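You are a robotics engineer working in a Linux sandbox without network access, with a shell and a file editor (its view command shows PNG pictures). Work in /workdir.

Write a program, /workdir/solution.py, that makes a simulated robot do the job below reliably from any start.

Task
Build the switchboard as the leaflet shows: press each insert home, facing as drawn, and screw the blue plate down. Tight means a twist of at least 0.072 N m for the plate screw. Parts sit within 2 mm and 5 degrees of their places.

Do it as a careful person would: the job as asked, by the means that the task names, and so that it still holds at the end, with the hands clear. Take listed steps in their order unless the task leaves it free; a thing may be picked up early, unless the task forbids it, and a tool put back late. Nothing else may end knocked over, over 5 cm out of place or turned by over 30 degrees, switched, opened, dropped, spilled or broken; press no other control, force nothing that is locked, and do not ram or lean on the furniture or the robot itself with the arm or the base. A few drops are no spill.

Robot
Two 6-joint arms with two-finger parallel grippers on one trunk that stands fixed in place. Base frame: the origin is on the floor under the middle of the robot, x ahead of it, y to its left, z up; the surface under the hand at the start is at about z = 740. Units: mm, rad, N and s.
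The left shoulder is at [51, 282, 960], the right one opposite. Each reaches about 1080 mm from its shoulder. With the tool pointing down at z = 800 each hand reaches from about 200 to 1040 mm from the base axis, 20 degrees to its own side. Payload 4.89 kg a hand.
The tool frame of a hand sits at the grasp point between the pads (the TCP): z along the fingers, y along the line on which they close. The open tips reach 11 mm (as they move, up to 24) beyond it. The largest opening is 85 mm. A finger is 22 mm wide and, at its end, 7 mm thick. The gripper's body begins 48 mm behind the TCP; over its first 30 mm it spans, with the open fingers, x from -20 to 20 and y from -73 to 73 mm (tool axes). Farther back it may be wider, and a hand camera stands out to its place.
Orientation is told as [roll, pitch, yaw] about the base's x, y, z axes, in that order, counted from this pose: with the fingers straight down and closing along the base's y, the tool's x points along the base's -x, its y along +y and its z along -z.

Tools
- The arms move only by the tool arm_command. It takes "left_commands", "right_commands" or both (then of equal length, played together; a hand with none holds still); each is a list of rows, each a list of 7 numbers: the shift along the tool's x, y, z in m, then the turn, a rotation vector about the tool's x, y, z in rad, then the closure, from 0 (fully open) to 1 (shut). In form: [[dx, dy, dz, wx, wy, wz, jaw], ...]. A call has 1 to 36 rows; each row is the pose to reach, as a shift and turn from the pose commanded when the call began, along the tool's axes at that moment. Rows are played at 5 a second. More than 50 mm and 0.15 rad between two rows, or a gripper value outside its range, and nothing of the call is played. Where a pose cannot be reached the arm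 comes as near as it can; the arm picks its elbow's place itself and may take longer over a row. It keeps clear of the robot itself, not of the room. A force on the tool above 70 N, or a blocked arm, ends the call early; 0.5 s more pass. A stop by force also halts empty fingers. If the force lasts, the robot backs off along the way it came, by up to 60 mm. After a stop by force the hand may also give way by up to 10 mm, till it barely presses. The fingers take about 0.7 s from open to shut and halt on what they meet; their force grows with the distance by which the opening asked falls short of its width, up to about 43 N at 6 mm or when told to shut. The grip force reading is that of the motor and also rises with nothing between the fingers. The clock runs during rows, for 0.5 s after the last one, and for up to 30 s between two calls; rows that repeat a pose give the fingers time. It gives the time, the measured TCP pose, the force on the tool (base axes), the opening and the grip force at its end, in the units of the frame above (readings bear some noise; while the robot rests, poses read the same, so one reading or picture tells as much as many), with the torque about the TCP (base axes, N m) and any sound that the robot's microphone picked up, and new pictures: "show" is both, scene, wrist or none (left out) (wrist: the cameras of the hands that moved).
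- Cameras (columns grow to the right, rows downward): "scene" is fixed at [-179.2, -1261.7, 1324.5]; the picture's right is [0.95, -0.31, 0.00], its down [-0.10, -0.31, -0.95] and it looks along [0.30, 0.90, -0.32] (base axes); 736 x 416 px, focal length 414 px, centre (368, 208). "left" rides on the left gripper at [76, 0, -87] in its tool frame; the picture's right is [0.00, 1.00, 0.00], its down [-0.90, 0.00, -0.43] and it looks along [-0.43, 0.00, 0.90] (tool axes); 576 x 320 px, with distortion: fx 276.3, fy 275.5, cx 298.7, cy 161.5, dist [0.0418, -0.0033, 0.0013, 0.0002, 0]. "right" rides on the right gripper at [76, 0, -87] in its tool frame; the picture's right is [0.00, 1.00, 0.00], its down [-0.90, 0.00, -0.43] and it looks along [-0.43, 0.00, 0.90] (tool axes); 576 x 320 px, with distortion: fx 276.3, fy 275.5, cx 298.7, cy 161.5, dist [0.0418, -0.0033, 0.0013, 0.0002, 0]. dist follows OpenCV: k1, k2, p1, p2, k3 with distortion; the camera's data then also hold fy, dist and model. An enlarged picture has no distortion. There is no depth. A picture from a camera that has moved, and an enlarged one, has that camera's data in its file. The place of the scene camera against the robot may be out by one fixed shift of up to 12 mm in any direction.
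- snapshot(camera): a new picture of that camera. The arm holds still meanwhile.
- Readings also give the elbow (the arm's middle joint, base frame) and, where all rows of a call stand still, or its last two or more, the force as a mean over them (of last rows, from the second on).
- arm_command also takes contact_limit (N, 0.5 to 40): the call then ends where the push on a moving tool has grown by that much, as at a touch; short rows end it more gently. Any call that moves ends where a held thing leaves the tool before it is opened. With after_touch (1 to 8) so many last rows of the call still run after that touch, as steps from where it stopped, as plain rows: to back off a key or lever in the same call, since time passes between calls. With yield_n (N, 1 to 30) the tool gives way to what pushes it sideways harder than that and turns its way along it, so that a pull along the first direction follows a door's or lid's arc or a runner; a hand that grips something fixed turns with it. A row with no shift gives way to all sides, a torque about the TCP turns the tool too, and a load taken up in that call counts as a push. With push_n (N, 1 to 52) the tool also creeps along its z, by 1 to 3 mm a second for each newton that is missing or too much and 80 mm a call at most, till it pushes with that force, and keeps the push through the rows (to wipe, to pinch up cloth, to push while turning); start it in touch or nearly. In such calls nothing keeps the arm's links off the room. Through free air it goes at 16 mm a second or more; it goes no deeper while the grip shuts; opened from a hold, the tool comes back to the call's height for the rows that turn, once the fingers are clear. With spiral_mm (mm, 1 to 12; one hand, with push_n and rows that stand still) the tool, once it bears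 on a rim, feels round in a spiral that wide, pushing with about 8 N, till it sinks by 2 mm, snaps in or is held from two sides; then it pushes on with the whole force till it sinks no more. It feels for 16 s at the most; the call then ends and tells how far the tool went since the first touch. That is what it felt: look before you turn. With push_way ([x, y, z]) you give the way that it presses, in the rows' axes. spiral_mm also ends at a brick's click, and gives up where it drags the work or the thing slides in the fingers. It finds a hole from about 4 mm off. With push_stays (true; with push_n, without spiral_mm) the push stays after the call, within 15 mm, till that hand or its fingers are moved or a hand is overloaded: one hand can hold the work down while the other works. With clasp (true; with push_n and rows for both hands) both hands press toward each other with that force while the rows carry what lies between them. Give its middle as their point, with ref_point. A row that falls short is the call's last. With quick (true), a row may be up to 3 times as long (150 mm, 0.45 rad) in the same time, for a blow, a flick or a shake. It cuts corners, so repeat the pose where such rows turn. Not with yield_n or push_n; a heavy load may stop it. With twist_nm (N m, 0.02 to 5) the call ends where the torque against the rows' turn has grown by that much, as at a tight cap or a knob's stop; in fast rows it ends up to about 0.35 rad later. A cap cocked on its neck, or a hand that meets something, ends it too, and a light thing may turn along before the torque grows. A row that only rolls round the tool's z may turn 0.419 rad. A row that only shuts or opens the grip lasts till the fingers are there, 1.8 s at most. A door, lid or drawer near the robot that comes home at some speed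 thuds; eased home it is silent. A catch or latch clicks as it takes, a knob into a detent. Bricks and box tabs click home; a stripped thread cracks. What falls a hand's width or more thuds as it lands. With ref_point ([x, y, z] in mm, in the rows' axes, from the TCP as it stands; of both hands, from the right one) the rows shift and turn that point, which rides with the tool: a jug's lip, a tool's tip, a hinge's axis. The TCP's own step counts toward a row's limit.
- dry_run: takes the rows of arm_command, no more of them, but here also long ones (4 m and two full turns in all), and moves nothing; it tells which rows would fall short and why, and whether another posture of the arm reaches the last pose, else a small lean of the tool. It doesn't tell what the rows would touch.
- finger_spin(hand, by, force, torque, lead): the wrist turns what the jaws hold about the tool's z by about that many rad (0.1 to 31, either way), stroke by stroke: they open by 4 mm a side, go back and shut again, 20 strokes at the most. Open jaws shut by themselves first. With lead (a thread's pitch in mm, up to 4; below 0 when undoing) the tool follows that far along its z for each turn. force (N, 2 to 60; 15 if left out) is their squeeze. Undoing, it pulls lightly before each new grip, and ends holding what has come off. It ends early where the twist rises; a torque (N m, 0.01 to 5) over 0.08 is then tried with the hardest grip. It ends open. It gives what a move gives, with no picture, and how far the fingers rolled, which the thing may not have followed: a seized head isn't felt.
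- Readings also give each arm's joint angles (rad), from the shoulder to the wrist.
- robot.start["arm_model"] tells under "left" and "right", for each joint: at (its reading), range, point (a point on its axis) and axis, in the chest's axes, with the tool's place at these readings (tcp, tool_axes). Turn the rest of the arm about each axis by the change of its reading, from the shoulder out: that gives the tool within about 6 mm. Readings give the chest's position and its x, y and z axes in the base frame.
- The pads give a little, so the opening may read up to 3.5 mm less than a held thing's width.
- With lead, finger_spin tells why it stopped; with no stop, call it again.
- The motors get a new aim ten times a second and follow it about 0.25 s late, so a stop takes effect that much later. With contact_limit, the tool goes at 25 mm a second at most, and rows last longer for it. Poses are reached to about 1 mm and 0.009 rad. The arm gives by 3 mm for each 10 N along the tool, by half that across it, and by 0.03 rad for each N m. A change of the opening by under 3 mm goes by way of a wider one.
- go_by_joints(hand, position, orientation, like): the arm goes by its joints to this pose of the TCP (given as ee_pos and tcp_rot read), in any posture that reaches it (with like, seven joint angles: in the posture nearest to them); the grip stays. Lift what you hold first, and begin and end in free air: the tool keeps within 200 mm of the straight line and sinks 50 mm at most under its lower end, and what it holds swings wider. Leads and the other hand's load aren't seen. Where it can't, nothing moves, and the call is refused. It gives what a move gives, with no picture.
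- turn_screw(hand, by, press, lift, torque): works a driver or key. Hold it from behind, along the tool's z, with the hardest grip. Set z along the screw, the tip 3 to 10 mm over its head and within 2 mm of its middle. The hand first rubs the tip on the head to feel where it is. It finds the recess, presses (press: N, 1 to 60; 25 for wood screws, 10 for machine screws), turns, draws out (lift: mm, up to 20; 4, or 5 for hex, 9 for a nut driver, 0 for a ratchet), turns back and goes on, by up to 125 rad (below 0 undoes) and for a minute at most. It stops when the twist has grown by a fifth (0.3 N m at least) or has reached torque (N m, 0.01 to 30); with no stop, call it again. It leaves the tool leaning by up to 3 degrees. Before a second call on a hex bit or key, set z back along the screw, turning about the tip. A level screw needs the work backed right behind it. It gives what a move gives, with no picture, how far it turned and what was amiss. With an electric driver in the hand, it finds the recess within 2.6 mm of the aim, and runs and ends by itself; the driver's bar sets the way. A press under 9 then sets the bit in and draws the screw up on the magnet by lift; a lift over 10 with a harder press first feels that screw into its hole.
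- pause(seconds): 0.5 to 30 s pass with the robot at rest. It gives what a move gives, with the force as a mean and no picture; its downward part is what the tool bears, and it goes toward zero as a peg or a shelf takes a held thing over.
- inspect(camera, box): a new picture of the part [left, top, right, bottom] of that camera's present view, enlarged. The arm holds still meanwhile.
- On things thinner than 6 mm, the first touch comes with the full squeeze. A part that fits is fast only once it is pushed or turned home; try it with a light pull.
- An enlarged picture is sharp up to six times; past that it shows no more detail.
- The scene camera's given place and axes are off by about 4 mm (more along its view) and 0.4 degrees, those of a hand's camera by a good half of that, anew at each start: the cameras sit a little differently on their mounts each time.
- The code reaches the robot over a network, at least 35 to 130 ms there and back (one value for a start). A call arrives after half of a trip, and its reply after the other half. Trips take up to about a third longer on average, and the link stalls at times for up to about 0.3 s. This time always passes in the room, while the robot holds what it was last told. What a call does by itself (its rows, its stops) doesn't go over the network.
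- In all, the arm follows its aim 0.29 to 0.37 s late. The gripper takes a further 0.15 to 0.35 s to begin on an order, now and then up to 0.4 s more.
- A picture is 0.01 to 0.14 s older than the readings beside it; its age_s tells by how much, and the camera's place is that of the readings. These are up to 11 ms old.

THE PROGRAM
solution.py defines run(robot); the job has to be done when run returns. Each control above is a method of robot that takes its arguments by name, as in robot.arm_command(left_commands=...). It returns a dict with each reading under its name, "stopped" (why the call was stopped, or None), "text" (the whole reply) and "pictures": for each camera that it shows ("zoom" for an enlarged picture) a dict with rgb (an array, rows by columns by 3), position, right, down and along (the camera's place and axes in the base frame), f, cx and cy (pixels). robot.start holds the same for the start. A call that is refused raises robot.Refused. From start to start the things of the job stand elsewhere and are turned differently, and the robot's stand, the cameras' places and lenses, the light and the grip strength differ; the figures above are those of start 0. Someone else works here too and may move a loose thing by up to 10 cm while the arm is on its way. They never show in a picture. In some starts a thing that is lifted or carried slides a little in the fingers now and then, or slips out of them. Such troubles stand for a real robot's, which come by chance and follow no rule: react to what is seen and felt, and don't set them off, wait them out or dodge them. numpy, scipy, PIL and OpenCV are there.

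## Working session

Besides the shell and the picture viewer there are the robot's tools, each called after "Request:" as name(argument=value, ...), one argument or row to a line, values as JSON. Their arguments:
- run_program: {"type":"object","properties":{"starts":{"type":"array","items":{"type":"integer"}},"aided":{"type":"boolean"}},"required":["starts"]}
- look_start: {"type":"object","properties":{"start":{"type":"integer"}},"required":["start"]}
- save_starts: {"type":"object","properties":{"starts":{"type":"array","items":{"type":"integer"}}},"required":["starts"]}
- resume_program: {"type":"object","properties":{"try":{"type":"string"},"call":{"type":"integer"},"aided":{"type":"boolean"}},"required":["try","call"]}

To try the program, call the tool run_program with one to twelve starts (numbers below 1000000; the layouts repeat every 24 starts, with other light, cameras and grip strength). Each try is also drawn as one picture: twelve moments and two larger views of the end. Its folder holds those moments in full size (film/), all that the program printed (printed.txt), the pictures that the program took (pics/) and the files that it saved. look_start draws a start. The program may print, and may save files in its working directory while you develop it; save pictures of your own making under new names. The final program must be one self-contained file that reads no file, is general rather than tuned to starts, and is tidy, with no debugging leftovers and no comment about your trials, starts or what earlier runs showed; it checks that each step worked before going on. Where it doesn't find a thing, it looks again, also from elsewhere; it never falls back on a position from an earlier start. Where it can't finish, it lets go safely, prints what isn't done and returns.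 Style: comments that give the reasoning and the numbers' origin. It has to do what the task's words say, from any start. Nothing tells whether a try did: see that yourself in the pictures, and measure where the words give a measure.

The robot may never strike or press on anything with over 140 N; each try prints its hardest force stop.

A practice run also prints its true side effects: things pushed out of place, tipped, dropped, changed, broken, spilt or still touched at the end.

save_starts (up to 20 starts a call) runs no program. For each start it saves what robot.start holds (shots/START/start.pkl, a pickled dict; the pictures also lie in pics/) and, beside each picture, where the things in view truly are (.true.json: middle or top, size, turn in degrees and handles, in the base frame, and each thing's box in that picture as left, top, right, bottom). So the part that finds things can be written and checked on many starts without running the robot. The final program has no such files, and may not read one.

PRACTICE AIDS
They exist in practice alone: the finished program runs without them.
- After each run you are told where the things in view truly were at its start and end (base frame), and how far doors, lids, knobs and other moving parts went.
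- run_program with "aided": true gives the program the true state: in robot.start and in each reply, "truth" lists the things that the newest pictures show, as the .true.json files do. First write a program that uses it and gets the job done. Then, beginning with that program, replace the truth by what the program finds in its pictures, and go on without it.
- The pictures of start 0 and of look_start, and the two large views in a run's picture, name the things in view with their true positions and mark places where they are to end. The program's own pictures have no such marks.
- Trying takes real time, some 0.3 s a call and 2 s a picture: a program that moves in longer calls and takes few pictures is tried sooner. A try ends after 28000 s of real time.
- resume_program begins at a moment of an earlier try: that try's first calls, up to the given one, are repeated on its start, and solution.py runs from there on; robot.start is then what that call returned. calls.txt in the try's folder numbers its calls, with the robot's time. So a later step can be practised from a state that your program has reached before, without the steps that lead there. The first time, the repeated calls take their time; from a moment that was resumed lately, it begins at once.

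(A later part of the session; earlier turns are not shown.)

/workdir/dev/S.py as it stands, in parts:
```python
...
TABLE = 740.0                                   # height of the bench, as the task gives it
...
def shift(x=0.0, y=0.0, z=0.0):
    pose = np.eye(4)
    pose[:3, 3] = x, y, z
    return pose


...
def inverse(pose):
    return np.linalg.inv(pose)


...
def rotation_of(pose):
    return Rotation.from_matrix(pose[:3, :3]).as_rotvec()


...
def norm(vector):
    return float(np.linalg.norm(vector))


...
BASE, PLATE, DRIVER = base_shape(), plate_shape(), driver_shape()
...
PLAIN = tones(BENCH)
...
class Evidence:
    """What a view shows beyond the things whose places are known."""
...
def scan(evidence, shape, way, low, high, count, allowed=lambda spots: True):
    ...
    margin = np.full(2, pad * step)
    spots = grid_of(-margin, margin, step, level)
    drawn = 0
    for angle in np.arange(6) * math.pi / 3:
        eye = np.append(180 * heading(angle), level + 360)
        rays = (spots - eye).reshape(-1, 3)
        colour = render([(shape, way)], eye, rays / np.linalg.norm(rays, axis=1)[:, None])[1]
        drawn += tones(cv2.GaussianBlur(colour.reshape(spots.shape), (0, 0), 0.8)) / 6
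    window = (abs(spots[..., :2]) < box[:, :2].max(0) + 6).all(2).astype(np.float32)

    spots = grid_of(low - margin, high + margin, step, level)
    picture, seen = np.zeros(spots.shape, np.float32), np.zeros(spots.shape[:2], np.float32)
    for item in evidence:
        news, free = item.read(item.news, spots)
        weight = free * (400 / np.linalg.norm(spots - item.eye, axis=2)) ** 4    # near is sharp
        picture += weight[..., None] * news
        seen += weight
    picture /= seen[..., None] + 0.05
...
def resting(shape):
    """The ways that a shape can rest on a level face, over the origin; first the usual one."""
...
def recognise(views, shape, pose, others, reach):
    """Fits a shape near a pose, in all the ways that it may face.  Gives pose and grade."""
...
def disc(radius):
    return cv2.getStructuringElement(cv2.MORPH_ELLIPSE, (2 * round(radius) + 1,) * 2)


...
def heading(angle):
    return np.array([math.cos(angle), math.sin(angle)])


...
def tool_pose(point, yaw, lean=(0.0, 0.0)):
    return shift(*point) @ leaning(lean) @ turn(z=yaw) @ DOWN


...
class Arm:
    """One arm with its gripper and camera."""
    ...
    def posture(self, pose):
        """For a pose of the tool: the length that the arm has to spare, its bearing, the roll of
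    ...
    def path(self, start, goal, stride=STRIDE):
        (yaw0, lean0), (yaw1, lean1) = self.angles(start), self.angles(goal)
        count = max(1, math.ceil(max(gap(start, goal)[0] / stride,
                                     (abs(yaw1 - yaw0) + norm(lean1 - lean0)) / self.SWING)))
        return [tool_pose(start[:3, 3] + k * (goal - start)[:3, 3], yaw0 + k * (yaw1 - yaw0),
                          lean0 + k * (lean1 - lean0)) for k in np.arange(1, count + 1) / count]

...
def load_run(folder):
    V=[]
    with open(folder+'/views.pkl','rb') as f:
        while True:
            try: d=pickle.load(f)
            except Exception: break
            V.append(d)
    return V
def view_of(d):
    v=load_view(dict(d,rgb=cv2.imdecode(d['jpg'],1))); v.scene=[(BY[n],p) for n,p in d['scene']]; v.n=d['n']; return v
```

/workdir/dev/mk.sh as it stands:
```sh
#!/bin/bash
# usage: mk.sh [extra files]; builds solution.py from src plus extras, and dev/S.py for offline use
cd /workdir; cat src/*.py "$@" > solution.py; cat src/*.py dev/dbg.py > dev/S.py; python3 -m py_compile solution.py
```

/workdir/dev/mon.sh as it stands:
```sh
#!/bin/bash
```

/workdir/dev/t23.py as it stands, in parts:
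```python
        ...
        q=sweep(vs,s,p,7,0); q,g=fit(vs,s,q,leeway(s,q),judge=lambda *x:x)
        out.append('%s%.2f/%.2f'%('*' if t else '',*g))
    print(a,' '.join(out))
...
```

View /workdir/runs/032_start28/film.png

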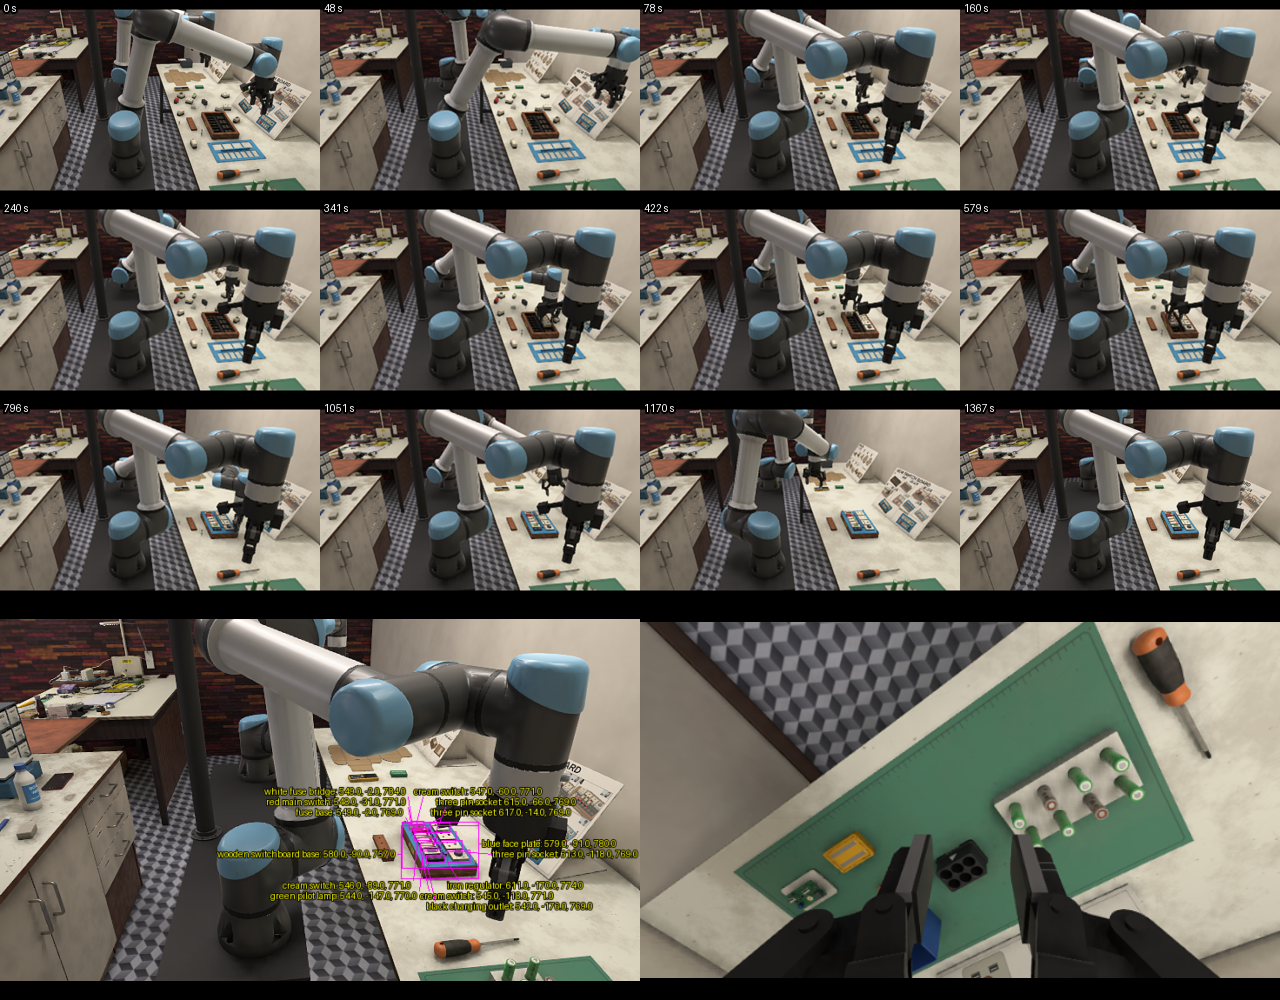

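```bash
cd /workdir; (nohup dev/mon.sh > /tmp/mon.log 2>&1 &); cat dev/dbg.py | head -50; sed -n 1,110p src/20_shapes.py
```

```text
# ---- dev helpers
import pickle, time
np.set_printoptions(suppress=True, precision=2, linewidth=200)
def draw(view, shape, pose, others=(), s=2, reach=1.0, im=None):
    if im is None: im = cv2.resize(view.rgb.astype(np.uint8), None, fx=s, fy=s, interpolation=cv2.INTER_CUBIC)
    e = Edges(view, shape, pose, others).match(reach)
    for a, b, w in zip(e.at, e.found, e.weight):
        if w > 0.1: cv2.circle(im, tuple(np.round((b + 0.5) * s - 0.5).astype(int)), 1, (255, 0, 0), -1)
        cv2.circle(im, tuple(np.round((a + 0.5) * s - 0.5).astype(int)), 1, (0, 255, 0), -1)
    return im
NAMES = {'wooden switchboard base': BASE, 'blue face plate': PLATE, 'three pin socket': SOCKET, 'iron regulator': REGULATOR, 'fuse base': FUSE_BASE, 'red main switch': MAIN_SWITCH, 'cream switch': SWITCH, 'green pilot lamp': LAMP, 'black charging outlet': OUTLET, 'white fuse bridge': BRIDGE, 'plate screw': SCREW, 'DRV': DRIVER}
def true_things(T): return [(NAMES[t['name']], on_table(*t['centre'][:2], math.radians(t['yaw']))) for t in T if t['name'] in NAMES]
def P6(T): return np.r_[T[:3, 3], np.degrees(rotation_of(T))].round(2)
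def load_view(d, opening=None):
    v = View.__new__(View); v.rgb = d['rgb'].astype(np.float32); v.height, v.width = v.rgb.shape[:2]
    v.f, v.centre, v.stated, v.camera, v.tool = d['f'], d['centre'], d['stated'], d['camera'], d['tool']
    w = d.get('opening', 85) if opening is None else opening
    v.blinds = [(finger_shape(w), v.tool)] if v.tool is not None else []
    return v
def truth_of(s):
    import json
    return true_things(json.load(open('/workdir/shots/%d/pics/000_left.true.json'%(s%24)))['things'])
def truth_all(s,L=()):
    import json; T={}
    for c in 'left','right','scene':
        for t in json.load(open('/workdir/shots/%d/pics/000_%s.true.json'%(s%24,c)))['things']: T[t['name'],tuple(t['centre'])]=t
    for n,d in L:
        if n=='survey':
            for t in d['truth']: T[t['name'],tuple(t['centre'])]=t
    return true_things(T.values())

BY={s.name:s for s in NAMES.values()}
def load_run(folder):
    V=[]
    with open(folder+'/views.pkl','rb') as f:
        while True:
            try: d=pickle.load(f)
            except Exception: break
            V.append(d)
    return V
def view_of(d):
    v=load_view(dict(d,rgb=cv2.imdecode(d['jpg'],1))); v.scene=[(BY[n],p) for n,p in d['scene']]; v.n=d['n']; return v


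# ----------------------------------------------------------------------------------- shapes

# Colours as a camera shows them, as a share of the bare bench's colour.
BENCH = (1.0, 1.0, 1.0)
CREAM = (1.07, 1.06, 1.02)
WHITE = (1.07, 1.07, 1.08)
BLACK = (0.27, 0.26, 0.28)
HOLE = (0.2, 0.19, 0.19)
GREY = (0.46, 0.46, 0.52)
STEEL = (0.55, 0.55, 0.57)
RED = (0.9, 0.35, 0.35)
GREEN = (0.35, 0.79, 0.42)
BLUE = (0.42, 0.52, 0.88)
SKY = (0.39, 0.72, 0.98)
WOOD = (0.64, 0.44, 0.35)
BRASS = (1.1, 0.9, 0.4)
ORANGE = (1.3, 0.72, 0.45)
SHAFT = (1.3, 1.3, 1.3)
SIDE_LIGHT = 0.69                               # an upright face against one that looks up


class Shape:
    """A thing as coloured blocks and upright rods, with points along their edges."""

    def __init__(self, name, size, spacing=2.5, facings=1):
        self.name, self.size = name, np.array(size, float)
        self.spacing = spacing                  # between edge points
        self.facings = facings                  # 2 if it looks the same after half a turn
        self.blocks, self.rods = np.zeros((0, 9)), np.zeros((0, 8))
        self.points, self.tangents = np.zeros((0, 3)), np.zeros((0, 3))

    def add_edge(self, points, tangents):
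        self.points = np.vstack([self.points, points])
        self.tangents = np.vstack([self.tangents, np.broadcast_to(tangents, points.shape)])

    def block(self, x, y, width, length, bottom, top, colour, edges=True):
        low = np.array([x - width / 2, y - length / 2, bottom])
        high = np.array([x + width / 2, y + length / 2, top])
        self.blocks = np.vstack([self.blocks, [*low, *high, *colour]])
        flat = top - bottom < 0.5               # a print has one outline, not two
        for axis in range((2 if flat else 3) if edges else 0):
            count = max(4 if flat else 1, round((high - low)[axis] / self.spacing))
            ends = [(low[k],) if k == axis else (top,) if flat and k == 2 else (low[k], high[k])
                    for k in range(3)]
            for start in itertools.product(*ends):
                steps = (np.arange(count) + 0.5) / count * (high - low)[axis]
                self.add_edge(start + np.outer(steps, np.eye(3)[axis]), np.eye(3)[axis])
        return self

    def rod(self, x, y, radius, bottom, top, colour):
        self.rods = np.vstack([self.rods, [x, y, radius, bottom, top, *colour]])
        angle = np.linspace(0, 2 * math.pi, max(12, round(7 * radius / self.spacing)), False)
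        c, s = np.cos(angle), np.sin(angle)
        for z in (top,) if top - bottom < 0.5 else (bottom, top):
            self.add_edge(np.c_[x + radius * c, y + radius * s, z + 0 * c], np.c_[-s, c, 0 * c])
        return self

    def merge(self, part, offset):
        """Takes in another shape, shifted by offset."""
        x, y, z = offset
        self.blocks = np.vstack([self.blocks, part.blocks + [x, y, z, x, y, z, 0, 0, 0]])
        self.rods = np.vstack([self.rods, part.rods + [x, y, 0, z, z, 0, 0, 0]])
        self.add_edge(part.points + offset, part.tangents)

    def boxes(self):
        """The lowest and the highest corner of each block and rod."""
        return np.reshape([*self.blocks[:, :6], *([x - r, y - r, low, x + r, y + r, top]
                                                  for x, y, r, low, top in self.rods[:, :5])],
                          (-1, 2, 3))

    def outline(self, eye):
        """Edge points and their directions, with the flanks of the rods as seen from eye."""
        points, tangents = [self.points], [self.tangents]
        for x, y, radius, bottom, top in self.rods[:, :5]:
            distance = math.hypot(eye[0] - x, eye[1] - y)
            if top - bottom > 2 and distance > 2 * radius:
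                z = np.arange(bottom + 0.8, top - 0.5, self.spacing / 2)
                for side in (-1, 1):
                    a = math.atan2(eye[1] - y, eye[0] - x) + side * math.acos(radius / distance)
                    points.append(np.outer(z, UP) + [x + radius * math.cos(a),
                                                     y + radius * math.sin(a), 0])
                    tangents.append(np.tile(UP, (len(z), 1)))
        return np.vstack(points), np.vstack(tangents)

    def cast(self, eye, rays, up):
        """How far each ray (own frame) goes till it meets the thing, and the colour there."""
        rays = np.where(abs(rays) < 1e-9, 1e-9, rays)
        depths, lights = [], []
        if len(self.blocks):
            enter, leave, rise = -np.inf, np.inf, 0.0
            for axis in range(3):
                a = (self.blocks[:, axis] - eye[axis]) / rays[:, axis, None]
                b = (self.blocks[:, axis + 3] - eye[axis]) / rays[:, axis, None]
                near = np.minimum(a, b)
                rise = np.where(near > enter, -np.sign(rays[:, axis, None]) * up[axis], rise)
                enter, leave = np.maximum(enter, near), np.minimum(leave, np.maximum(a, b))
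            depths.append(np.where((enter < leave) & (enter > 0), enter, np.inf))
            lights.append(rise)
        if len(self.rods):
            x, y, radius, bottom, top = self.rods[:, :5].T
            dx, dy, dz = rays.T[:, :, None]
            level = dx * dx + dy * dy
            abreast = ((x - eye[0]) * dx + (y - eye[1]) * dy) / level
            inside = abreast ** 2 - ((x - eye[0]) ** 2 + (y - eye[1]) ** 2 - radius ** 2) / level
            half = np.sqrt(np.maximum(inside, 0))
            a, b = (bottom - eye[2]) / dz, (top - eye[2]) / dz
            enter = np.maximum(abreast - half, np.minimum(a, b))
            leave = np.minimum(abreast + half, np.maximum(a, b))
```

```bash
cd /workdir; sed -n 110,204p src/20_shapes.py; sed -n 225,263p src/20_shapes.py; cat src/30_vision.py
```

```text
            leave = np.minimum(abreast + half, np.maximum(a, b))
            depths.append(np.where((enter < leave) & (enter > 0), enter, np.inf))
            lights.append(np.where(enter > abreast - half, -np.sign(dz) * up[2], 0.0))
        depths, lights = np.hstack(depths), np.hstack(lights)
        first, index = depths.argmin(1), np.arange(len(rays))
        light = SIDE_LIGHT + (1 - SIDE_LIGHT) * np.clip(lights[index, first], 0, 1)
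        colours = np.vstack([self.blocks[:, 6:], self.rods[:, 5:]])
        return depths[index, first], colours[first] * light[:, None]


def middle(shape, pose):
    return carry(pose, [0, 0, shape.size[2] / 2])


def corners(shape, pose):
    half = shape.size / 2
    return carry(pose, list(itertools.product((-half[0], half[0]), (-half[1], half[1]),
                                              (0, shape.size[2]))))


# All sizes below were measured in enlarged pictures taken from several sides.
WIDE, NARROW = 44.6, 21.6                       # an insert's footprint: WIDE long, either across
FOOT, CAP = 14.0, 30.0                          # tops of its dark foot and of its cap
PRINT = 0.002                                   # thickness given to a print or a painted hole


def insert_shape(name, width, height, colour, facings=1):
    shape = Shape(name, (width, WIDE, height), facings=facings)
    shape.block(0, 0, width, WIDE, 0, FOOT, BLACK)
    return shape.block(0, 0, width, WIDE, FOOT, CAP, colour) if colour else shape


def socket_shape():
    shape = insert_shape("socket", WIDE, CAP, CREAM)
    for x, y, radius in (0, 10.8, 3.8), (-9.4, -9.5, 2.85), (9.4, -9.5, 2.85):
        shape.rod(x, y, radius, CAP, CAP + PRINT, HOLE)
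    return shape


def regulator_shape():
    shape = insert_shape("regulator", WIDE, 39, CREAM).rod(0, 0, 11.2, CAP, 39, GREY)
    return shape.block(0, 5.6, 3.0, 10.0, 39, 39 + PRINT, WHITE)


def switch_shape(name, colour, mark):
    # The rocker slopes, so only the top of its raised end is modelled, for the mark.
    shape = insert_shape(name, NARROW, 34, colour)
    shape.block(0, 12, 18, 12, 33, 33.2, colour, False)
    return shape.block(0, 13, 12, 5, 33.2, 33.2 + PRINT, mark)


def lamp_shape():
    return insert_shape("pilot lamp", NARROW, 32, CREAM, 2).block(0, 0, 13, 26, CAP, 31.6, GREEN)


def outlet_shape():
    shape = insert_shape("charging outlet", NARROW, CAP, BLACK, 2)
    for y in -10, 10:
        shape.block(0, y, 14, 6.5, CAP, CAP + PRINT, WHITE)
        shape.block(0, y, 12.4, 4.8, CAP, CAP + 2 * PRINT, BLACK, False)
        shape.block(0, y, 11, 2, CAP, CAP + 3 * PRINT, BLUE, False)
    return shape


FUSE_FLOOR = 18.0                               # the floor of the fuse base's pocket


def fuse_base_shape():
    shape = insert_shape("fuse base", NARROW, CAP, None, 2)
    shape.block(0, 0, NARROW, WIDE, FOOT, FUSE_FLOOR, CREAM)
    shape.block(0, 0, 15, 33, FUSE_FLOOR, FUSE_FLOOR + PRINT, np.multiply(CREAM, 0.64), False)
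    for side in -1, 1:
        shape.block(side * 9.1, 0, 3.4, WIDE, FUSE_FLOOR, CAP, CREAM)
        shape.block(0, side * 19.35, NARROW, 5.9, FUSE_FLOOR, CAP, CREAM)
    return shape


def bridge_shape():
    shape = Shape("fuse bridge", (14, 32, 24), 2.0, 2).block(0, 0, 13.8, 31.8, 0, 24, WHITE)
    return shape.block(0, 0, 5, 26, 24, 24 + PRINT, BLUE)


SHANK, HEAD = 16.0, 4.3                         # lengths of an M5 plate screw


def screw_shape():
    shape = Shape("screw", (9, 9, SHANK + HEAD), 1.2)      # its head mirrors the bench
    shape.rod(0, 0, 2.4, 0.9, SHANK, STEEL).rod(0, 0, 4.5, SHANK, SHANK + HEAD - 0.8, BENCH)
    shape.rod(0, 0, 3.7, SHANK + HEAD - 0.4, SHANK + HEAD, WHITE)
    return shape.rod(0, 0, 2.85, SHANK + HEAD, SHANK + HEAD + PRINT, STEEL)


BIT = 15.7                                      # the length of the screwdriver's black tip


def base_shape():
    shape = Shape("base", (244, 148, RIM), 5.0)
    shape.block(0, 0, 212, 122, 0, FLOOR, BLACK, False)
    for side in -1, 1:
        shape.block(0, side * 67.5, 244, 13, 0, RIM, WOOD)
        shape.block(side * 114, 0, 16, 148, 0, RIM, WOOD)
    for x, y in HOLES:
        shape.rod(x, y, 2.4, RIM, RIM + PRINT, HOLE)
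    for bays, width in (WIDE_BAYS, WIDE), (NARROW_BAYS, NARROW):
        row = bays[0][1]
        for side in -1, 1:
            for x, _ in bays:
                shape.block(x, row + side * 11, width, 3.9, FLOOR, FLOOR + PRINT, BRASS)
            shape.block(0, row + side * 24, 204, 3, FLOOR, BAY_TOP, BLACK, False)
        pitch = bays[1][0] - bays[0][0]
        for x in np.arange(len(bays) + 1) * pitch + bays[0][0] - pitch / 2:
            shape.block(x, row, pitch - width - 0.6, 45, FLOOR, BAY_TOP - 1, BLACK, False)
    return shape


SHEET, RIB, RIB_TOP = 3.0, 7.0, 12.0            # the plate's thickness; its rib's width and top


def plate_shape():
    shape = Shape("plate", (244, 148, RIB_TOP), 5.0)
    shape.block(0, 0, 240, 21.6, 0, SHEET, SKY).block(0, 0, 150, RIB, SHEET, RIB_TOP, SKY)
    for side in -1, 1:
        shape.block(0, side * 65.6, 244, 16.8, 0, SHEET, SKY)
    for bays, window in (WIDE_BAYS, 46.4), (NARROW_BAYS, 23.4):
        sides = [-122] + [x + k * window / 2 for x, _ in bays for k in (-1, 1)] + [122]
        for left, right in zip(sides[::2], sides[1::2]):
            shape.block((left + right) / 2, bays[0][1], right - left, 68, 0, SHEET, SKY)
    for x, y in HOLES:
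        shape.rod(x, y, 2.9, SHEET, SHEET + PRINT, (0.6, 0.6, 0.6))
    return shape


SOCKET, REGULATOR, FUSE_BASE = socket_shape(), regulator_shape(), fuse_base_shape()
MAIN_SWITCH = switch_shape("main switch", RED, WHITE)


# ----------------------------------------------------------------------------------- vision

class View:
    """A picture without distortion, the camera's pose, and what the hand hides in it."""

    def __init__(self, picture, in_hand):
        self.rgb = picture["rgb"].astype(np.float32)
        self.height, self.width = self.rgb.shape[:2]
        self.f, self.centre = picture["f"], np.array([picture["cx"], picture["cy"]])
        self.stated = camera_pose(picture)
        self.in_hand = in_hand                  # shapes, with their poses in the tool's frame

    def place(self, camera, tool):
        self.camera, self.tool = camera, tool
        self.blinds = [(shape, tool @ pose) for shape, pose in self.in_hand]
        return self

    def pixels(self, points):
        local = (points - self.camera[:3, 3]) @ self.camera[:3, :3]
        return self.centre + self.f * local[..., :2] / np.maximum(local[..., 2:], 1.0)

    def rays(self, pixels):
        local = np.c_[(pixels - self.centre) / self.f, np.ones(len(pixels))]
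        return local @ self.camera[:3, :3].T / np.linalg.norm(local, axis=1)[:, None]

    def inside(self, pixels, margin=2):
        size = np.array([self.width, self.height])
        return ((pixels > margin) & (pixels < size - 1 - margin)).all(-1)

    def colours(self, pixels):
        return cv2.remap(self.rgb, pixels.astype(np.float32), None, cv2.INTER_LINEAR,
                         borderMode=cv2.BORDER_REPLICATE)

    def scale(self, point):
        """Pixels to the mm at that point."""
        return self.f / max((point - self.camera[:3, 3]) @ self.camera[:3, 2], 1.0)


def camera_pose(picture):
    axes = np.array([picture["right"], picture["down"], picture["along"]], float).T
    pose = shift(*picture["position"])
    pose[:3, :3] = Rotation.from_matrix(axes).as_matrix()
    return pose


def render(scene, eye, rays):
    """Depth and colour along rays through a scene, which is a list of (shape, pose)."""
    depth, colour = np.full(len(rays), np.inf), np.tile(BENCH, (len(rays), 1))
    for shape, pose in scene:
        line = middle(shape, pose) - eye
        near = np.flatnonzero((rays @ line) ** 2 > line @ line - norm(shape.size) ** 2 / 4)
        if len(near):
            far, shade = shape.cast(carry(inverse(pose), eye), rays[near] @ pose[:3, :3],
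                                    pose[2, :3])
            nearer = far < depth[near]
            depth[near[nearer]], colour[near[nearer]] = far[nearer], shade[nearer]
    return depth, colour


class Edges:
    """The edges of a thing that a view should show.

    The step of colour that the model gives for an edge picks that edge out from shadows and
    from its neighbours, which step another way.
    """

    STEP = 0.5                                  # px between samples across an edge

    def __init__(self, view, shape, pose, others=()):
        eye = view.camera[:3, 3]
        own_eye = carry(inverse(pose), eye)
        points, tangents = shape.outline(own_eye)
        # Marks lie inside the outline, on faces that look up; they blur when seen at a graze.
        marks = (abs(points[:, :2]) < shape.size[:2] / 2 - 1.2).all(1) & (points[:, 2] > FOOT + 2)
        grazed = (own_eye - points)[:, 2] < 0.3 * np.linalg.norm(own_eye - points, axis=1)
        if shape is DRIVER:                     # its handle looks much alike from both ends
            marks, grazed = points[:, 2] < BIT + 1, False
        shown = view.inside(view.pixels(carry(pose, points))) & ~(marks & grazed)
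        points, tangents = points[shown], tangents[shown]
        world = carry(pose, points)
        at = view.pixels(world)
        along = view.pixels(carry(pose, points + 0.1 * tangents)) - at
        along /= np.linalg.norm(along, axis=1)[:, None] + 1e-9
        across = along[:, ::-1] * [-1, 1]
        # Rays right beside the edge tell whether it shows; rays 1.5 px off, whether it stands
        # clear of other edges.
        probes = np.vstack([at + k * across for k in (-0.05, 0.05, -1.5, 1.5)])
        depth, colour = render([(shape, pose), *others, *view.blinds], eye, view.rays(probes))
        depth, colour = depth.reshape(4, -1), colour.reshape(4, -1, 3)
        step, wider = colour[1] - colour[0], colour[3] - colour[2]
        strength = np.linalg.norm(step, axis=1)
        sooner = 2.5 if shape is DRIVER else 0.7        # a ray meets a thick rod before its flank
        keep = ((depth[:2].min(0) > np.linalg.norm(world - eye, axis=1) - sooner) & (strength > 0.3)
                & (np.linalg.norm(step - wider, axis=1) < 0.5 * strength))
        # Turn each normal toward the brighter side, so that one number takes up the blur's bias.
        bright = np.where(step[keep].sum(1) > 0, 1.0, -1.0)[:, None]
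        self.view, self.scale = view, view.scale(middle(shape, pose))
        self.points, self.marks, self.at = points[keep], marks[shown][keep], at[keep]
        self.across, self.step = across[keep] * bright, step[keep] * bright / strength[keep, None]
        # A step that only comes from shading may vanish in other light, so it counts for less.
        self.trust = np.minimum(strength[keep], 1.0) ** 2

    def match(self, reach):
        """Picks for each edge the steepest slope within reach of where it should be."""
        self.reach = reach = max(2.0, reach * self.scale)
        self.found, self.weight = self.at, self.trust
        if len(self.at):
            offsets = np.arange(-round(reach) - 3, round(reach) + 3.1, self.STEP)
            line = self.at[:, None] + offsets[:, None] * self.across[:, None]
            along = self.across[:, None, ::-1] * [-1, 1]
            seen = sum(self.view.colours(line + k * along) for k in (-1, 0, 1)) / 3
            slope = gaussian_filter1d((seen * self.step[:, None]).sum(2), 1.8, axis=1,
                                      order=1) / self.STEP
            inner, offsets = slope[:, 1:-1], offsets[1:-1]
            peak = (inner >= slope[:, :-2]) & (inner > slope[:, 2:]) & (abs(offsets) <= reach)
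            worth = np.where(peak, inner * np.exp(-(offsets / reach) ** 2), 0)
            best, index = worth.argmax(1), np.arange(len(slope))
            a, b, c = (slope[index, best + k] for k in range(3))
            offset = offsets[best] + self.STEP * (a - c) / (2 * np.minimum(a - 2 * b + c, -1e-6))
            self.found = self.at + np.clip(offset, -99, 99)[:, None] * self.across
            # Grain gives slopes up to about 3 grey levels a pixel; from 15 on an edge is plain.
            self.weight = np.where(worth.max(1) > 0, np.clip((b - 3) / 12, 0, 1), 0) * self.trust
        return self

    def misses(self, pose):
        return ((self.view.pixels(carry(pose, self.points)) - self.found) * self.across).sum(1)


def nudged(pose, change, axes, pivot):
    """The pose shifted along and turned about the given axes, through the point pivot."""
    return (shift(*(pivot + axes @ change[:3])) @ turn(*(axes @ change[3:6]))
            @ shift(*-pivot) @ pose)


def sweep(views, shape, pose, reach, swing, others=()):
    """Tries a grid of shifts and turns on the bench; gives the pose with the most edges met."""
    pivot, steps = middle(shape, pose), np.linspace(-1, 1, 17 if swing else 41)
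    turns = np.linspace(-swing, swing, 7) if swing else [0.0]
    grid = np.array(list(itertools.product(reach * steps, reach * steps, turns)), np.float32)
    votes = np.zeros(len(grid))
    for view in views:
        edges = Edges(view, shape, pose, others)
        some = slice(None, None, len(edges.at) // 120 + 1)
        if len(edges.at):
            at, moves = edges.at[some], []
            for change in np.eye(6)[[0, 1, 5]] * 0.01:
                moved = carry(nudged(pose, change, np.eye(3), pivot), edges.points[some])
                moves.append((view.pixels(moved) - at) / 0.01)
            spots = np.tensordot(grid, np.float32(moves), 1) + np.float32(at)
            blur = max(0.9, reach / len(steps) * edges.scale)
            smooth = cv2.GaussianBlur(view.rgb, (0, 0), blur) * blur / 2
            slope = sum(np.einsum("gnc,nc->gn", cv2.remap(
                cv2.Sobel(smooth, -1, 1 - axis, axis, ksize=1), spots, None, cv2.INTER_LINEAR),
                np.float32(edges.step * edges.across[:, [axis]])[some]) for axis in (0, 1))
            votes += slope.clip(-8, 20) @ edges.trust[some] * some.step
    # Where the edges leave a way open, the least shift wins.
    x, y, yaw = grid[np.argmax((votes + 1) * (1 - 0.03 * np.hypot(*grid.T[:2]) / reach))]
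    return nudged(pose, np.array([x, y, 0, 0, 0, yaw]), np.eye(3), pivot)


def strictly(marks, outline):
    """The inserts share their outlines, so marks that should show and do not spoil the grade."""
    return outline * np.interp(marks, [0, 0.2, 0.45, 0.9], [0, 0.3, 0.8, 1])


def mildly(marks, outline):
    """For a thing that is known already; the hand's shadow may dim its marks."""
    return (marks + outline) / 2


def fit(views, shape, pose, freedom, reaches=(2.5, 1.2, 0.6), others=(), axes=np.eye(3),
        judge=mildly):
    """Lays a shape's edges on those in the views.  Gives its pose and a grade from 0 to 1.

    freedom is how far it is expected to be off, along and about the axes.  The grade is what
    judge makes of two shares of edges met: that of its marks and that of its outline.
    """
    start, pivot = pose, middle(shape, pose)
    freedom = np.append(freedom, 0.3)           # last: the blur's bias in px
    change = np.zeros(7)
    fine = {SCREW: 0.68, DRIVER: 1.6}.get(shape, 1.0)   # edges close together; a rough model
    for reach in reaches:
        edges = [Edges(view, shape, pose, others).match(reach * fine) for view in views]
        weight = np.concatenate([[]] + [edge.weight for edge in edges])
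        if weight.sum() < 2:
            return pose, 0.0

        def misses(change):
            moved = nudged(start, change * freedom, axes, pivot)
            return np.concatenate([edge.misses(moved) for edge in edges]) - change[6] * freedom[6]

        slack = max(0.5, edges[0].reach / 5)
        for _ in range(4):                      # Gauss-Newton, with Cauchy weights against strays
            miss = misses(change)
            slopes = np.array([misses(change + 1e-3 * e) - miss for e in np.eye(7)]).T / 1e-3
            weighted = slopes.T * weight / (1 + (miss / slack) ** 2)
            change -= np.linalg.solve(weighted @ slopes + np.eye(7), weighted @ miss + change)
        pose = nudged(start, change * freedom, axes, pivot)
    trust, marks = (np.concatenate([getattr(edge, name) for edge in edges])
                    for name in ("trust", "marks"))
    close = np.concatenate([np.full(len(edge.at), max(1.0, 0.55 * fine * edge.scale))
                            for edge in edges])
    met = trust * (abs(misses(change)) < close) * (weight > 0.15 * trust)
    # Marks that are out of sight count as half met; an outline that is out of sight, as missed.
    return pose, judge((met[marks].sum() + 1) / (trust[marks].sum() + 2),
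                       met[~marks].sum() / (trust[~marks].sum() + 1))
```

```bash
cd /workdir; cat > dev/t31.py <<'E'
import sys; sys.path.insert(0,'dev')
import S
from S import *
import inspect as I
src=I.getsource(S.scan)
old="    window = (abs(spots[..., :2]) < box[:, :2].max(0) + 6).all(2).astype(np.float32)\n"
def variant(code):
    g=dict(S.__dict__); exec(src.replace(old,old+code),g); return g['scan']
VAR={'box':scan,
 'sil':variant("    window = np.float32(np.linalg.norm(drawn - PLAIN, axis=2) > 0.8)\n"),
 'sil+':variant("    window = cv2.dilate(np.float32(np.linalg.norm(drawn - PLAIN, axis=2) > 0.8), disc(1))\n"),
 'sil++':variant("    window = cv2.dilate(np.float32(np.linalg.norm(drawn - PLAIN, axis=2) > 0.8), disc(2))\n")}
C=[('032_start43',[8,9,10,11],None),('032_start28',[6,7,8,9],None),('032_start28',[146,147,148],(581,-400)),('032_start28',[170,171,172],(581,-500)),
('032_start33',[186,187,188],(760,-390)),('032_start33',[189,190,191],(760,-390)),('032_start33',[289,290,291],(710,-395)),('032_start33',[292,293,294],(710,-395)),('031_start5',[105,106,107],(800,80)),('031_start5',[108,109,110],(800,80)),
('032_start30',None,None),('032_start44',None,None),('032_start34',None,None),('032_start33',None,None)]
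R={}
for f,ns,p in C:
    if f not in R: R={f:load_run('runs/'+f)}
    if ns is None:
        W=[view_of(d) for d in R[f][:40]]
        W=[v for v in W if v.width>=560 and v.camera[2,3]>1080 and v.scene and v.scene[0][0] is BASE and len(v.scene)==1][-8:]
    else: W=[view_of(R[f][n]) for n in ns]
    scene=W[-1].scene; ev=[Evidence(v,scene) for v in W]; b=scene[0][1][:2,3]
    low,high=(b-(300,620),b+(400,620)) if p is None else (np.array(p)-150,np.array(p)+150)
    print(f,[v.n for v in W])
    for name,fn in VAR.items():
        G=fn(ev,DRIVER,shift(z=TABLE)@resting(DRIVER)[0],low,high,4)
        out=[]
        for q,l in G:
            q2,g=recognise(W,DRIVER,q,scene,4); out.append('%.2f/%.2f'%(l,g)+('(%.0f %.0f)'%tuple(q2[:2,3]) if g>0.3 else ''))
        print('   ',name,*out)
E
python3 dev/t31.py
```

```text
032_start43 [8, 9, 10, 11]
    box 0.83/0.01 0.74/0.02 0.63/0.01 0.60/0.13
    sil 0.78/0.01 0.74/0.71(681 -515) 0.59/0.00 0.56/0.00
    sil+ 0.75/0.01 0.73/0.71(681 -515) 0.51/0.32(993 260) 0.51/0.00
    sil++ 0.74/0.01 0.72/0.71(681 -515) 0.55/0.34(997 256) 0.53/0.00
032_start28 [6, 7, 8, 9]
    box 0.88/0.77(639 -455) 0.78/0.22 0.66/0.01 0.65/0.37(559 358)
    sil 0.84/0.77(639 -455) 0.77/0.09 0.65/0.02 0.58/0.00
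    sil+ 0.84/0.77(639 -455) 0.76/0.09 0.62/0.02 0.59/0.01
    sil++ 0.85/0.77(639 -455) 0.76/0.22 0.63/0.37(559 358) 0.63/0.01
032_start28 [146, 147, 148]
    box 0.61/0.01 0.50/0.00 0.43/0.00 0.42/0.00
    sil 0.59/0.00 0.56/0.01 0.51/0.05 0.48/0.00
    sil+ 0.50/0.01 0.49/0.68(635 -455) 0.48/0.00 0.43/0.00
    sil++ 0.54/0.02 0.51/0.68(635 -455) 0.43/0.00 0.38/0.00
032_start28 [170, 171, 172]
    box 0.86/0.76(636 -455) 0.70/0.20 0.48/0.01 0.45/0.00
    sil 0.82/0.76(636 -455) 0.63/0.23 0.49/0.00 0.43/0.01
    sil+ 0.81/0.76(636 -455) 0.66/0.23 0.42/0.00 0.35/0.00
    sil++ 0.84/0.76(636 -455) 0.68/0.20 0.38/0.00 0.34/0.01
032_start33 [186, 187, 188]
    box 0.81/0.59(832 -417) 0.55/0.00 0.54/0.06 0.43/0.00
    sil 0.80/0.60(832 -417) 0.49/0.00 0.49/0.01 0.46/0.05
    sil+ 0.77/0.60(832 -417) 0.42/0.00 0.42/0.00 0.38/0.05
    sil++ 0.79/0.32(832 -417) 0.43/0.00 0.37/0.00 0.36/0.00
032_start33 [189, 190, 191]
    box 0.84/0.66(832 -417) 0.57/0.00 0.53/0.01 0.42/0.00
    sil 0.82/0.58(832 -417) 0.49/0.00 0.48/0.04 0.45/0.04
    sil+ 0.80/0.66(832 -417) 0.42/0.00 0.40/0.00 0.37/0.00
    sil++ 0.82/0.66(832 -417) 0.42/0.00 0.36/0.00 0.36/0.00
032_start33 [289, 290, 291]
    box 0.82/0.22 0.71/0.28 0.65/0.00 0.44/0.00
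    sil 0.89/0.81(809 -427) 0.75/0.28 0.45/0.00 0.44/0.00
    sil+ 0.89/0.81(809 -427) 0.75/0.28 0.45/0.00 0.38/0.00
    sil++ 0.88/0.81(809 -427) 0.76/0.28 0.46/0.01 0.37/0.00
032_start33 [292, 293, 294]
    box 0.82/0.13 0.67/0.11 0.65/0.00 0.46/0.01
    sil 0.90/0.78(809 -427) 0.73/0.08 0.48/0.00 0.46/0.07
    sil+ 0.89/0.78(809 -427) 0.73/0.17 0.46/0.00 0.39/0.00
    sil++ 0.88/0.78(809 -427) 0.73/0.17 0.50/0.01 0.38/0.00
031_start5 [105, 106, 107]
    box 0.58/0.31(661 -166) 0.57/0.09 0.56/0.05 0.55/0.00
    sil 0.55/0.17 0.47/0.00 0.41/0.14 0.38/0.00
    sil+ 0.52/0.17 0.50/0.00 0.37/0.02 0.37/0.00
    sil++ 0.52/0.00 0.51/0.17 0.43/0.16 0.38/0.05
031_start5 [108, 109, 110]
    box 0.58/0.01 0.57/0.02 0.56/0.07 0.52/0.00
    sil 0.61/0.03 0.45/0.00 0.41/0.11 0.37/0.00
    sil+ 0.61/0.50(765 109) 0.48/0.00 0.38/0.00 0.36/0.00
    sil++ 0.62/0.50(765 109) 0.50/0.00 0.43/0.09 0.38/0.09
032_start30 [6, 7, 8, 9, 15, 16, 17, 18]
    box 0.83/0.01 0.77/0.84(910 -604) 0.66/0.00 0.64/0.01
    sil 0.77/0.01 0.75/0.84(910 -604) 0.58/0.01 0.56/0.00
    sil+ 0.77/0.01 0.75/0.84(910 -604) 0.56/0.00 0.55/0.00
    sil++ 0.79/0.04 0.79/0.84(910 -604) 0.57/0.00 0.57/0.00
032_start44 [6, 8, 9, 15, 18]
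    box 0.88/0.01 0.87/0.87(1016 -572) 0.68/0.01 0.67/0.01
    sil 0.83/0.01 0.82/0.87(1016 -572) 0.62/0.02 0.59/0.00
    sil+ 0.83/0.01 0.83/0.87(1016 -572) 0.56/0.00 0.52/0.02
    sil++ 0.85/0.87(1016 -572) 0.85/0.01 0.59/0.00 0.53/0.01
032_start34 [6, 7, 8, 9, 15, 16, 17, 18]
    box 0.86/0.01 0.76/0.70(854 -555) 0.67/0.01 0.65/0.01
    sil 0.80/0.01 0.73/0.74(854 -555) 0.58/0.00 0.57/0.00
    sil+ 0.77/0.01 0.73/0.74(854 -555) 0.54/0.00 0.51/0.11
    sil++ 0.79/0.01 0.74/0.74(854 -555) 0.58/0.00 0.52/0.01
032_start33 [6, 7, 8, 9, 15, 16, 17, 18]
    box 0.83/0.72(813 -405) 0.72/0.32(504 -368) 0.70/0.00 0.68/0.01
    sil 0.84/0.70(813 -405) 0.79/0.30(502 -381) 0.66/0.01 0.60/0.00
    sil+ 0.83/0.70(813 -405) 0.75/0.30(502 -381) 0.60/0.01 0.58/0.00
    sil++ 0.81/0.70(813 -405) 0.73/0.32(504 -368) 0.61/0.00 0.55/0.01
```

```bash
cd /workdir; cat > dev/xi.py <<'E'

def run(robot):
    import re
    for side in 'right', 'left':
        arm = Arm(robot, side)
        for bearing in (-0.4, 0.0, 0.8) if side == 'right' else (0.4, -0.8):
          for lean in 0.0, 0.3, 0.78:
            out = []
            for z in 767, 830, 950:
                ds = np.arange(640, 200, -15)
                poses = [tool_pose([*(arm.foot[:2] + d * heading(bearing)), z], bearing + math.pi, lean * heading(bearing)) for d in ds]
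                pre = arm.path(arm.pose, poses[0], 400)[::6][:4]
                rows = []
                for pose in pre + poses:
                    step = inverse(arm.pose) @ pose
                    rows.append([*map(float, step[:3, 3] / 1000), *map(float, rotation_of(step)), 0.0])
                try: text = robot.dry_run(**{side + '_commands': rows})['text']
                except robot.Refused as r: text = 'REF ' + str(r)
                if z == 767 and bearing == 0 and lean == 0.78: print(len(pre), text[:900])
                m = re.search(r'rows? (\d+)', text)
                k = int(m.group(1)) - 1 - len(pre) if m else -1
                out.append('%d: %s' % (z, 'd%d bend%.0f' % (ds[k], norm((arm.posture(poses[k])[3][1] - arm.foot)[:2])) if k >= 0 else text[:50]))
            print(side, bearing, lean, *out)
E
dev/mk.sh dev/xi.py
```

```text
(no output)
```

Request:
run_program(
  starts=[4],
  aided=true,
)

```text
start 4: the program ran to its end; ended at 5 s after 45 calls; force stops 0; side effects: none; picture: runs/033_start4/film.png
truly, at the start (base frame, mm): wooden switchboard base middle [582.0, -95.0, 757.0], turned -93.0 degrees; blue face plate middle [589.0, -313.0, 746.0], turned 0.0 degrees; three pin socket middle [716.0, 106.0, 755.0], turned 170.0 degrees; three pin socket middle [487.0, 231.0, 755.0], turned -123.0 degrees; three pin socket middle [780.0, 293.0, 755.0], turned -162.0 degrees; iron regulator middle [445.0, 325.0, 759.0], turned 127.0 degrees; fuse base middle [711.0, -56.0, 755.0], turned 127.0 degrees; cream switch middle [390.0, -254.0, 757.0], turned 4.0 degrees; cream switch middle [650.0, 83.0, 757.0], turned -131.0 degrees; green pilot lamp middle [543.0, 309.0, 756.0], turned 149.0 degrees; black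 charging outlet middle [588.0, 197.0, 755.0], turned 12.0 degrees; white fuse bridge middle [494.0, 141.0, 752.0], turned -122.0 degrees; plate screw middle [578.0, 137.0, 750.0], turned -165.0 degrees; cross screwdriver middle [536.0, -466.0, 755.0], turned 7.0 degrees; yellow phone middle [480.0, 465.0, 748.0], turned -178.0 degrees; headset middle [635.0, 490.0, 748.0], turned -6.0 degrees
truly, at the end (base frame, mm): wooden switchboard base middle [582.0, -95.0, 757.0], turned -93.0 degrees; blue face plate middle [589.0, -313.0, 746.0], turned 0.0 degrees; three pin socket middle [716.0, 106.0, 755.0], turned 170.0 degrees; three pin socket middle [487.0, 231.0, 755.0], turned -123.0 degrees; three pin socket middle [780.0, 293.0, 755.0], turned -162.0 degrees; iron regulator middle [445.0, 325.0, 759.0], turned 127.0 degrees; fuse base middle [711.0, -56.0, 755.0], turned 127.0 degrees; cream switch middle [390.0, -254.0, 757.0], turned 4.0 degrees; cream switch middle [650.0, 83.0, 757.0], turned -131.0 degrees; green pilot lamp middle [543.0, 309.0, 756.0], turned 149.0 degrees; black charging outlet middle [588.0, 197.0, 755.0], turned 12.0 degrees; white fuse bridge middle [494.0, 141.0, 752.0], turned -122.0 degrees; plate screw middle [578.0, 137.0, 750.0], turned -165.0 degrees; cross screwdriver middle [536.0, -466.0, 755.0], turned 7.0 degrees; yellow phone middle [480.0, 465.0, 748.0], turned -178.0 degrees; headset middle [635.0, 490.0, 748.0], turned -6.0 degrees
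right -0.4 0.0 767: d640 bend543 830: d640 bend543 950: d640 bend543
right -0.4 0.3 767: d640 bend476 830: d640 bend476 950: d640 bend476
right -0.4 0.78 767: d640 bend401 830: d640 bend401 950: d640 bend401
right 0.0 0.0 767: d640 bend543 830: d640 bend543 950: d640 bend543
right 0.0 0.3 767: d640 bend476 830: d640 bend476 950: d640 bend476
4 right hand would fall short: row 5, 6, 7, 8, 9, 10, 11, 12, 13, 14, 15, 16, 17, 18, 19, 20, 21, 22, 23, 24, 25, 26, 27, 28, 29, 30, 31, 32, 33, 34 (row 5: joint 6 at its end (1 is at the shoulder); short by 7.0 mm and 0.279 rad; no clear posture reaches the last pose from here)
right 0.0 0.78 767: d640 bend401 830: d640 bend401 950: d640 bend401
right 0.8 0.0 767: d265 bend186 830: d235 bend163 950: every row is in reach
right 0.8 0.3 767: d340 bend191 830: d325 bend179 950: d220 bend139
right 0.8 0.78 767: d430 bend198 830: d415 bend185 950: d385 bend161
left 0.4 0.0 767: d640 bend543 830: d640 bend543 950: d640 bend543
left 0.4 0.3 767: d640 bend476 830: d640 bend476 950: d640 bend476
left 0.4 0.78 767: d640 bend401 830: d640 bend401 950: d640 bend401
left -0.8 0.0 767: d265 bend186 830: d235 bend163 950: every row is in reach
left -0.8 0.3 767: d340 bend191 830: d325 bend179 950: d220 bend138
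left -0.8 0.78 767: d430 bend198 830: d415 bend185 950: d400 bend173
```

```bash
cd /workdir; cat dev/t30.py | head -40; ls dev
```

```text
import sys; sys.path.insert(0,'dev')
from S import *
class R: pass
A=[]
for s in range(24):
    r=R(); r.start=pickle.load(open('shots/%d/start.pkl'%s,'rb')); A.append((Arm(r,'right'),[p for sh,p in truth_all(s) if sh is BASE][0]))
print(np.array([[*a.mount[:3,3],math.acos(a.mount[2,2]),a.lens[0],*a.lens[1],*a.frame,*a.foot] for a,_ in A]).T)
for G in 112,115:
  for phi in .64,.68,.72,.76,.8:
    g=grasp_at(shift(z=G),phi,math.pi,26,5); tip=inverse(g.tool)[:3,3]; vs=[]; sp=[]
    for a,base in A:
        l=carry(inverse(a.mount),tip); vs.append(a.lens[1][1]+a.lens[0]*l[1]/l[2])
        for x,y in HOLES:
            p=carry(base,[x,y,RIM+SHEET+12])
            sp.append(min(a.posture(shift(*p)@turn(z=a.bearing(p)+math.pi+w)@g.tool)[0] for w in(-.88,0,.88)))
    print(G,phi,tip,'v %.0f..%.0f'%(min(vs),max(vs)),np.sort(sp)[:4])
S.py
core1.py
dbg.py
fast.py
lib0.py
m1.py
m2.py
m3.py
m4.py
mk.sh
mon.sh
mont.py
old50.py
skip.py
sub.py
t1.py
t10.py
t11.py
t12.py
t13.py
t14.py
t15.py
t16.py
t17.py
t18.py
t19.py
t2.py
t20.py
t21.py
t22.py
t23.py
t24.py
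t25.py
t26.py
t27.py
t28.py
t29.py
t3.py
t30.py
t31.py
t4.py
t5.py
t6.py
t7.py
t8.py
t9.py
v1.py
v2.py
wrap.py
x1.py
x10.py
x11.py
x2.py
x3.py
x4.py
x4h.py
x5.py
x6.py
x7.py
x8.py
x9.py
xa.py
xb.py
xc.py
xd.py
xe.py
xf.py
xg.py
xh.py
xi.py
```

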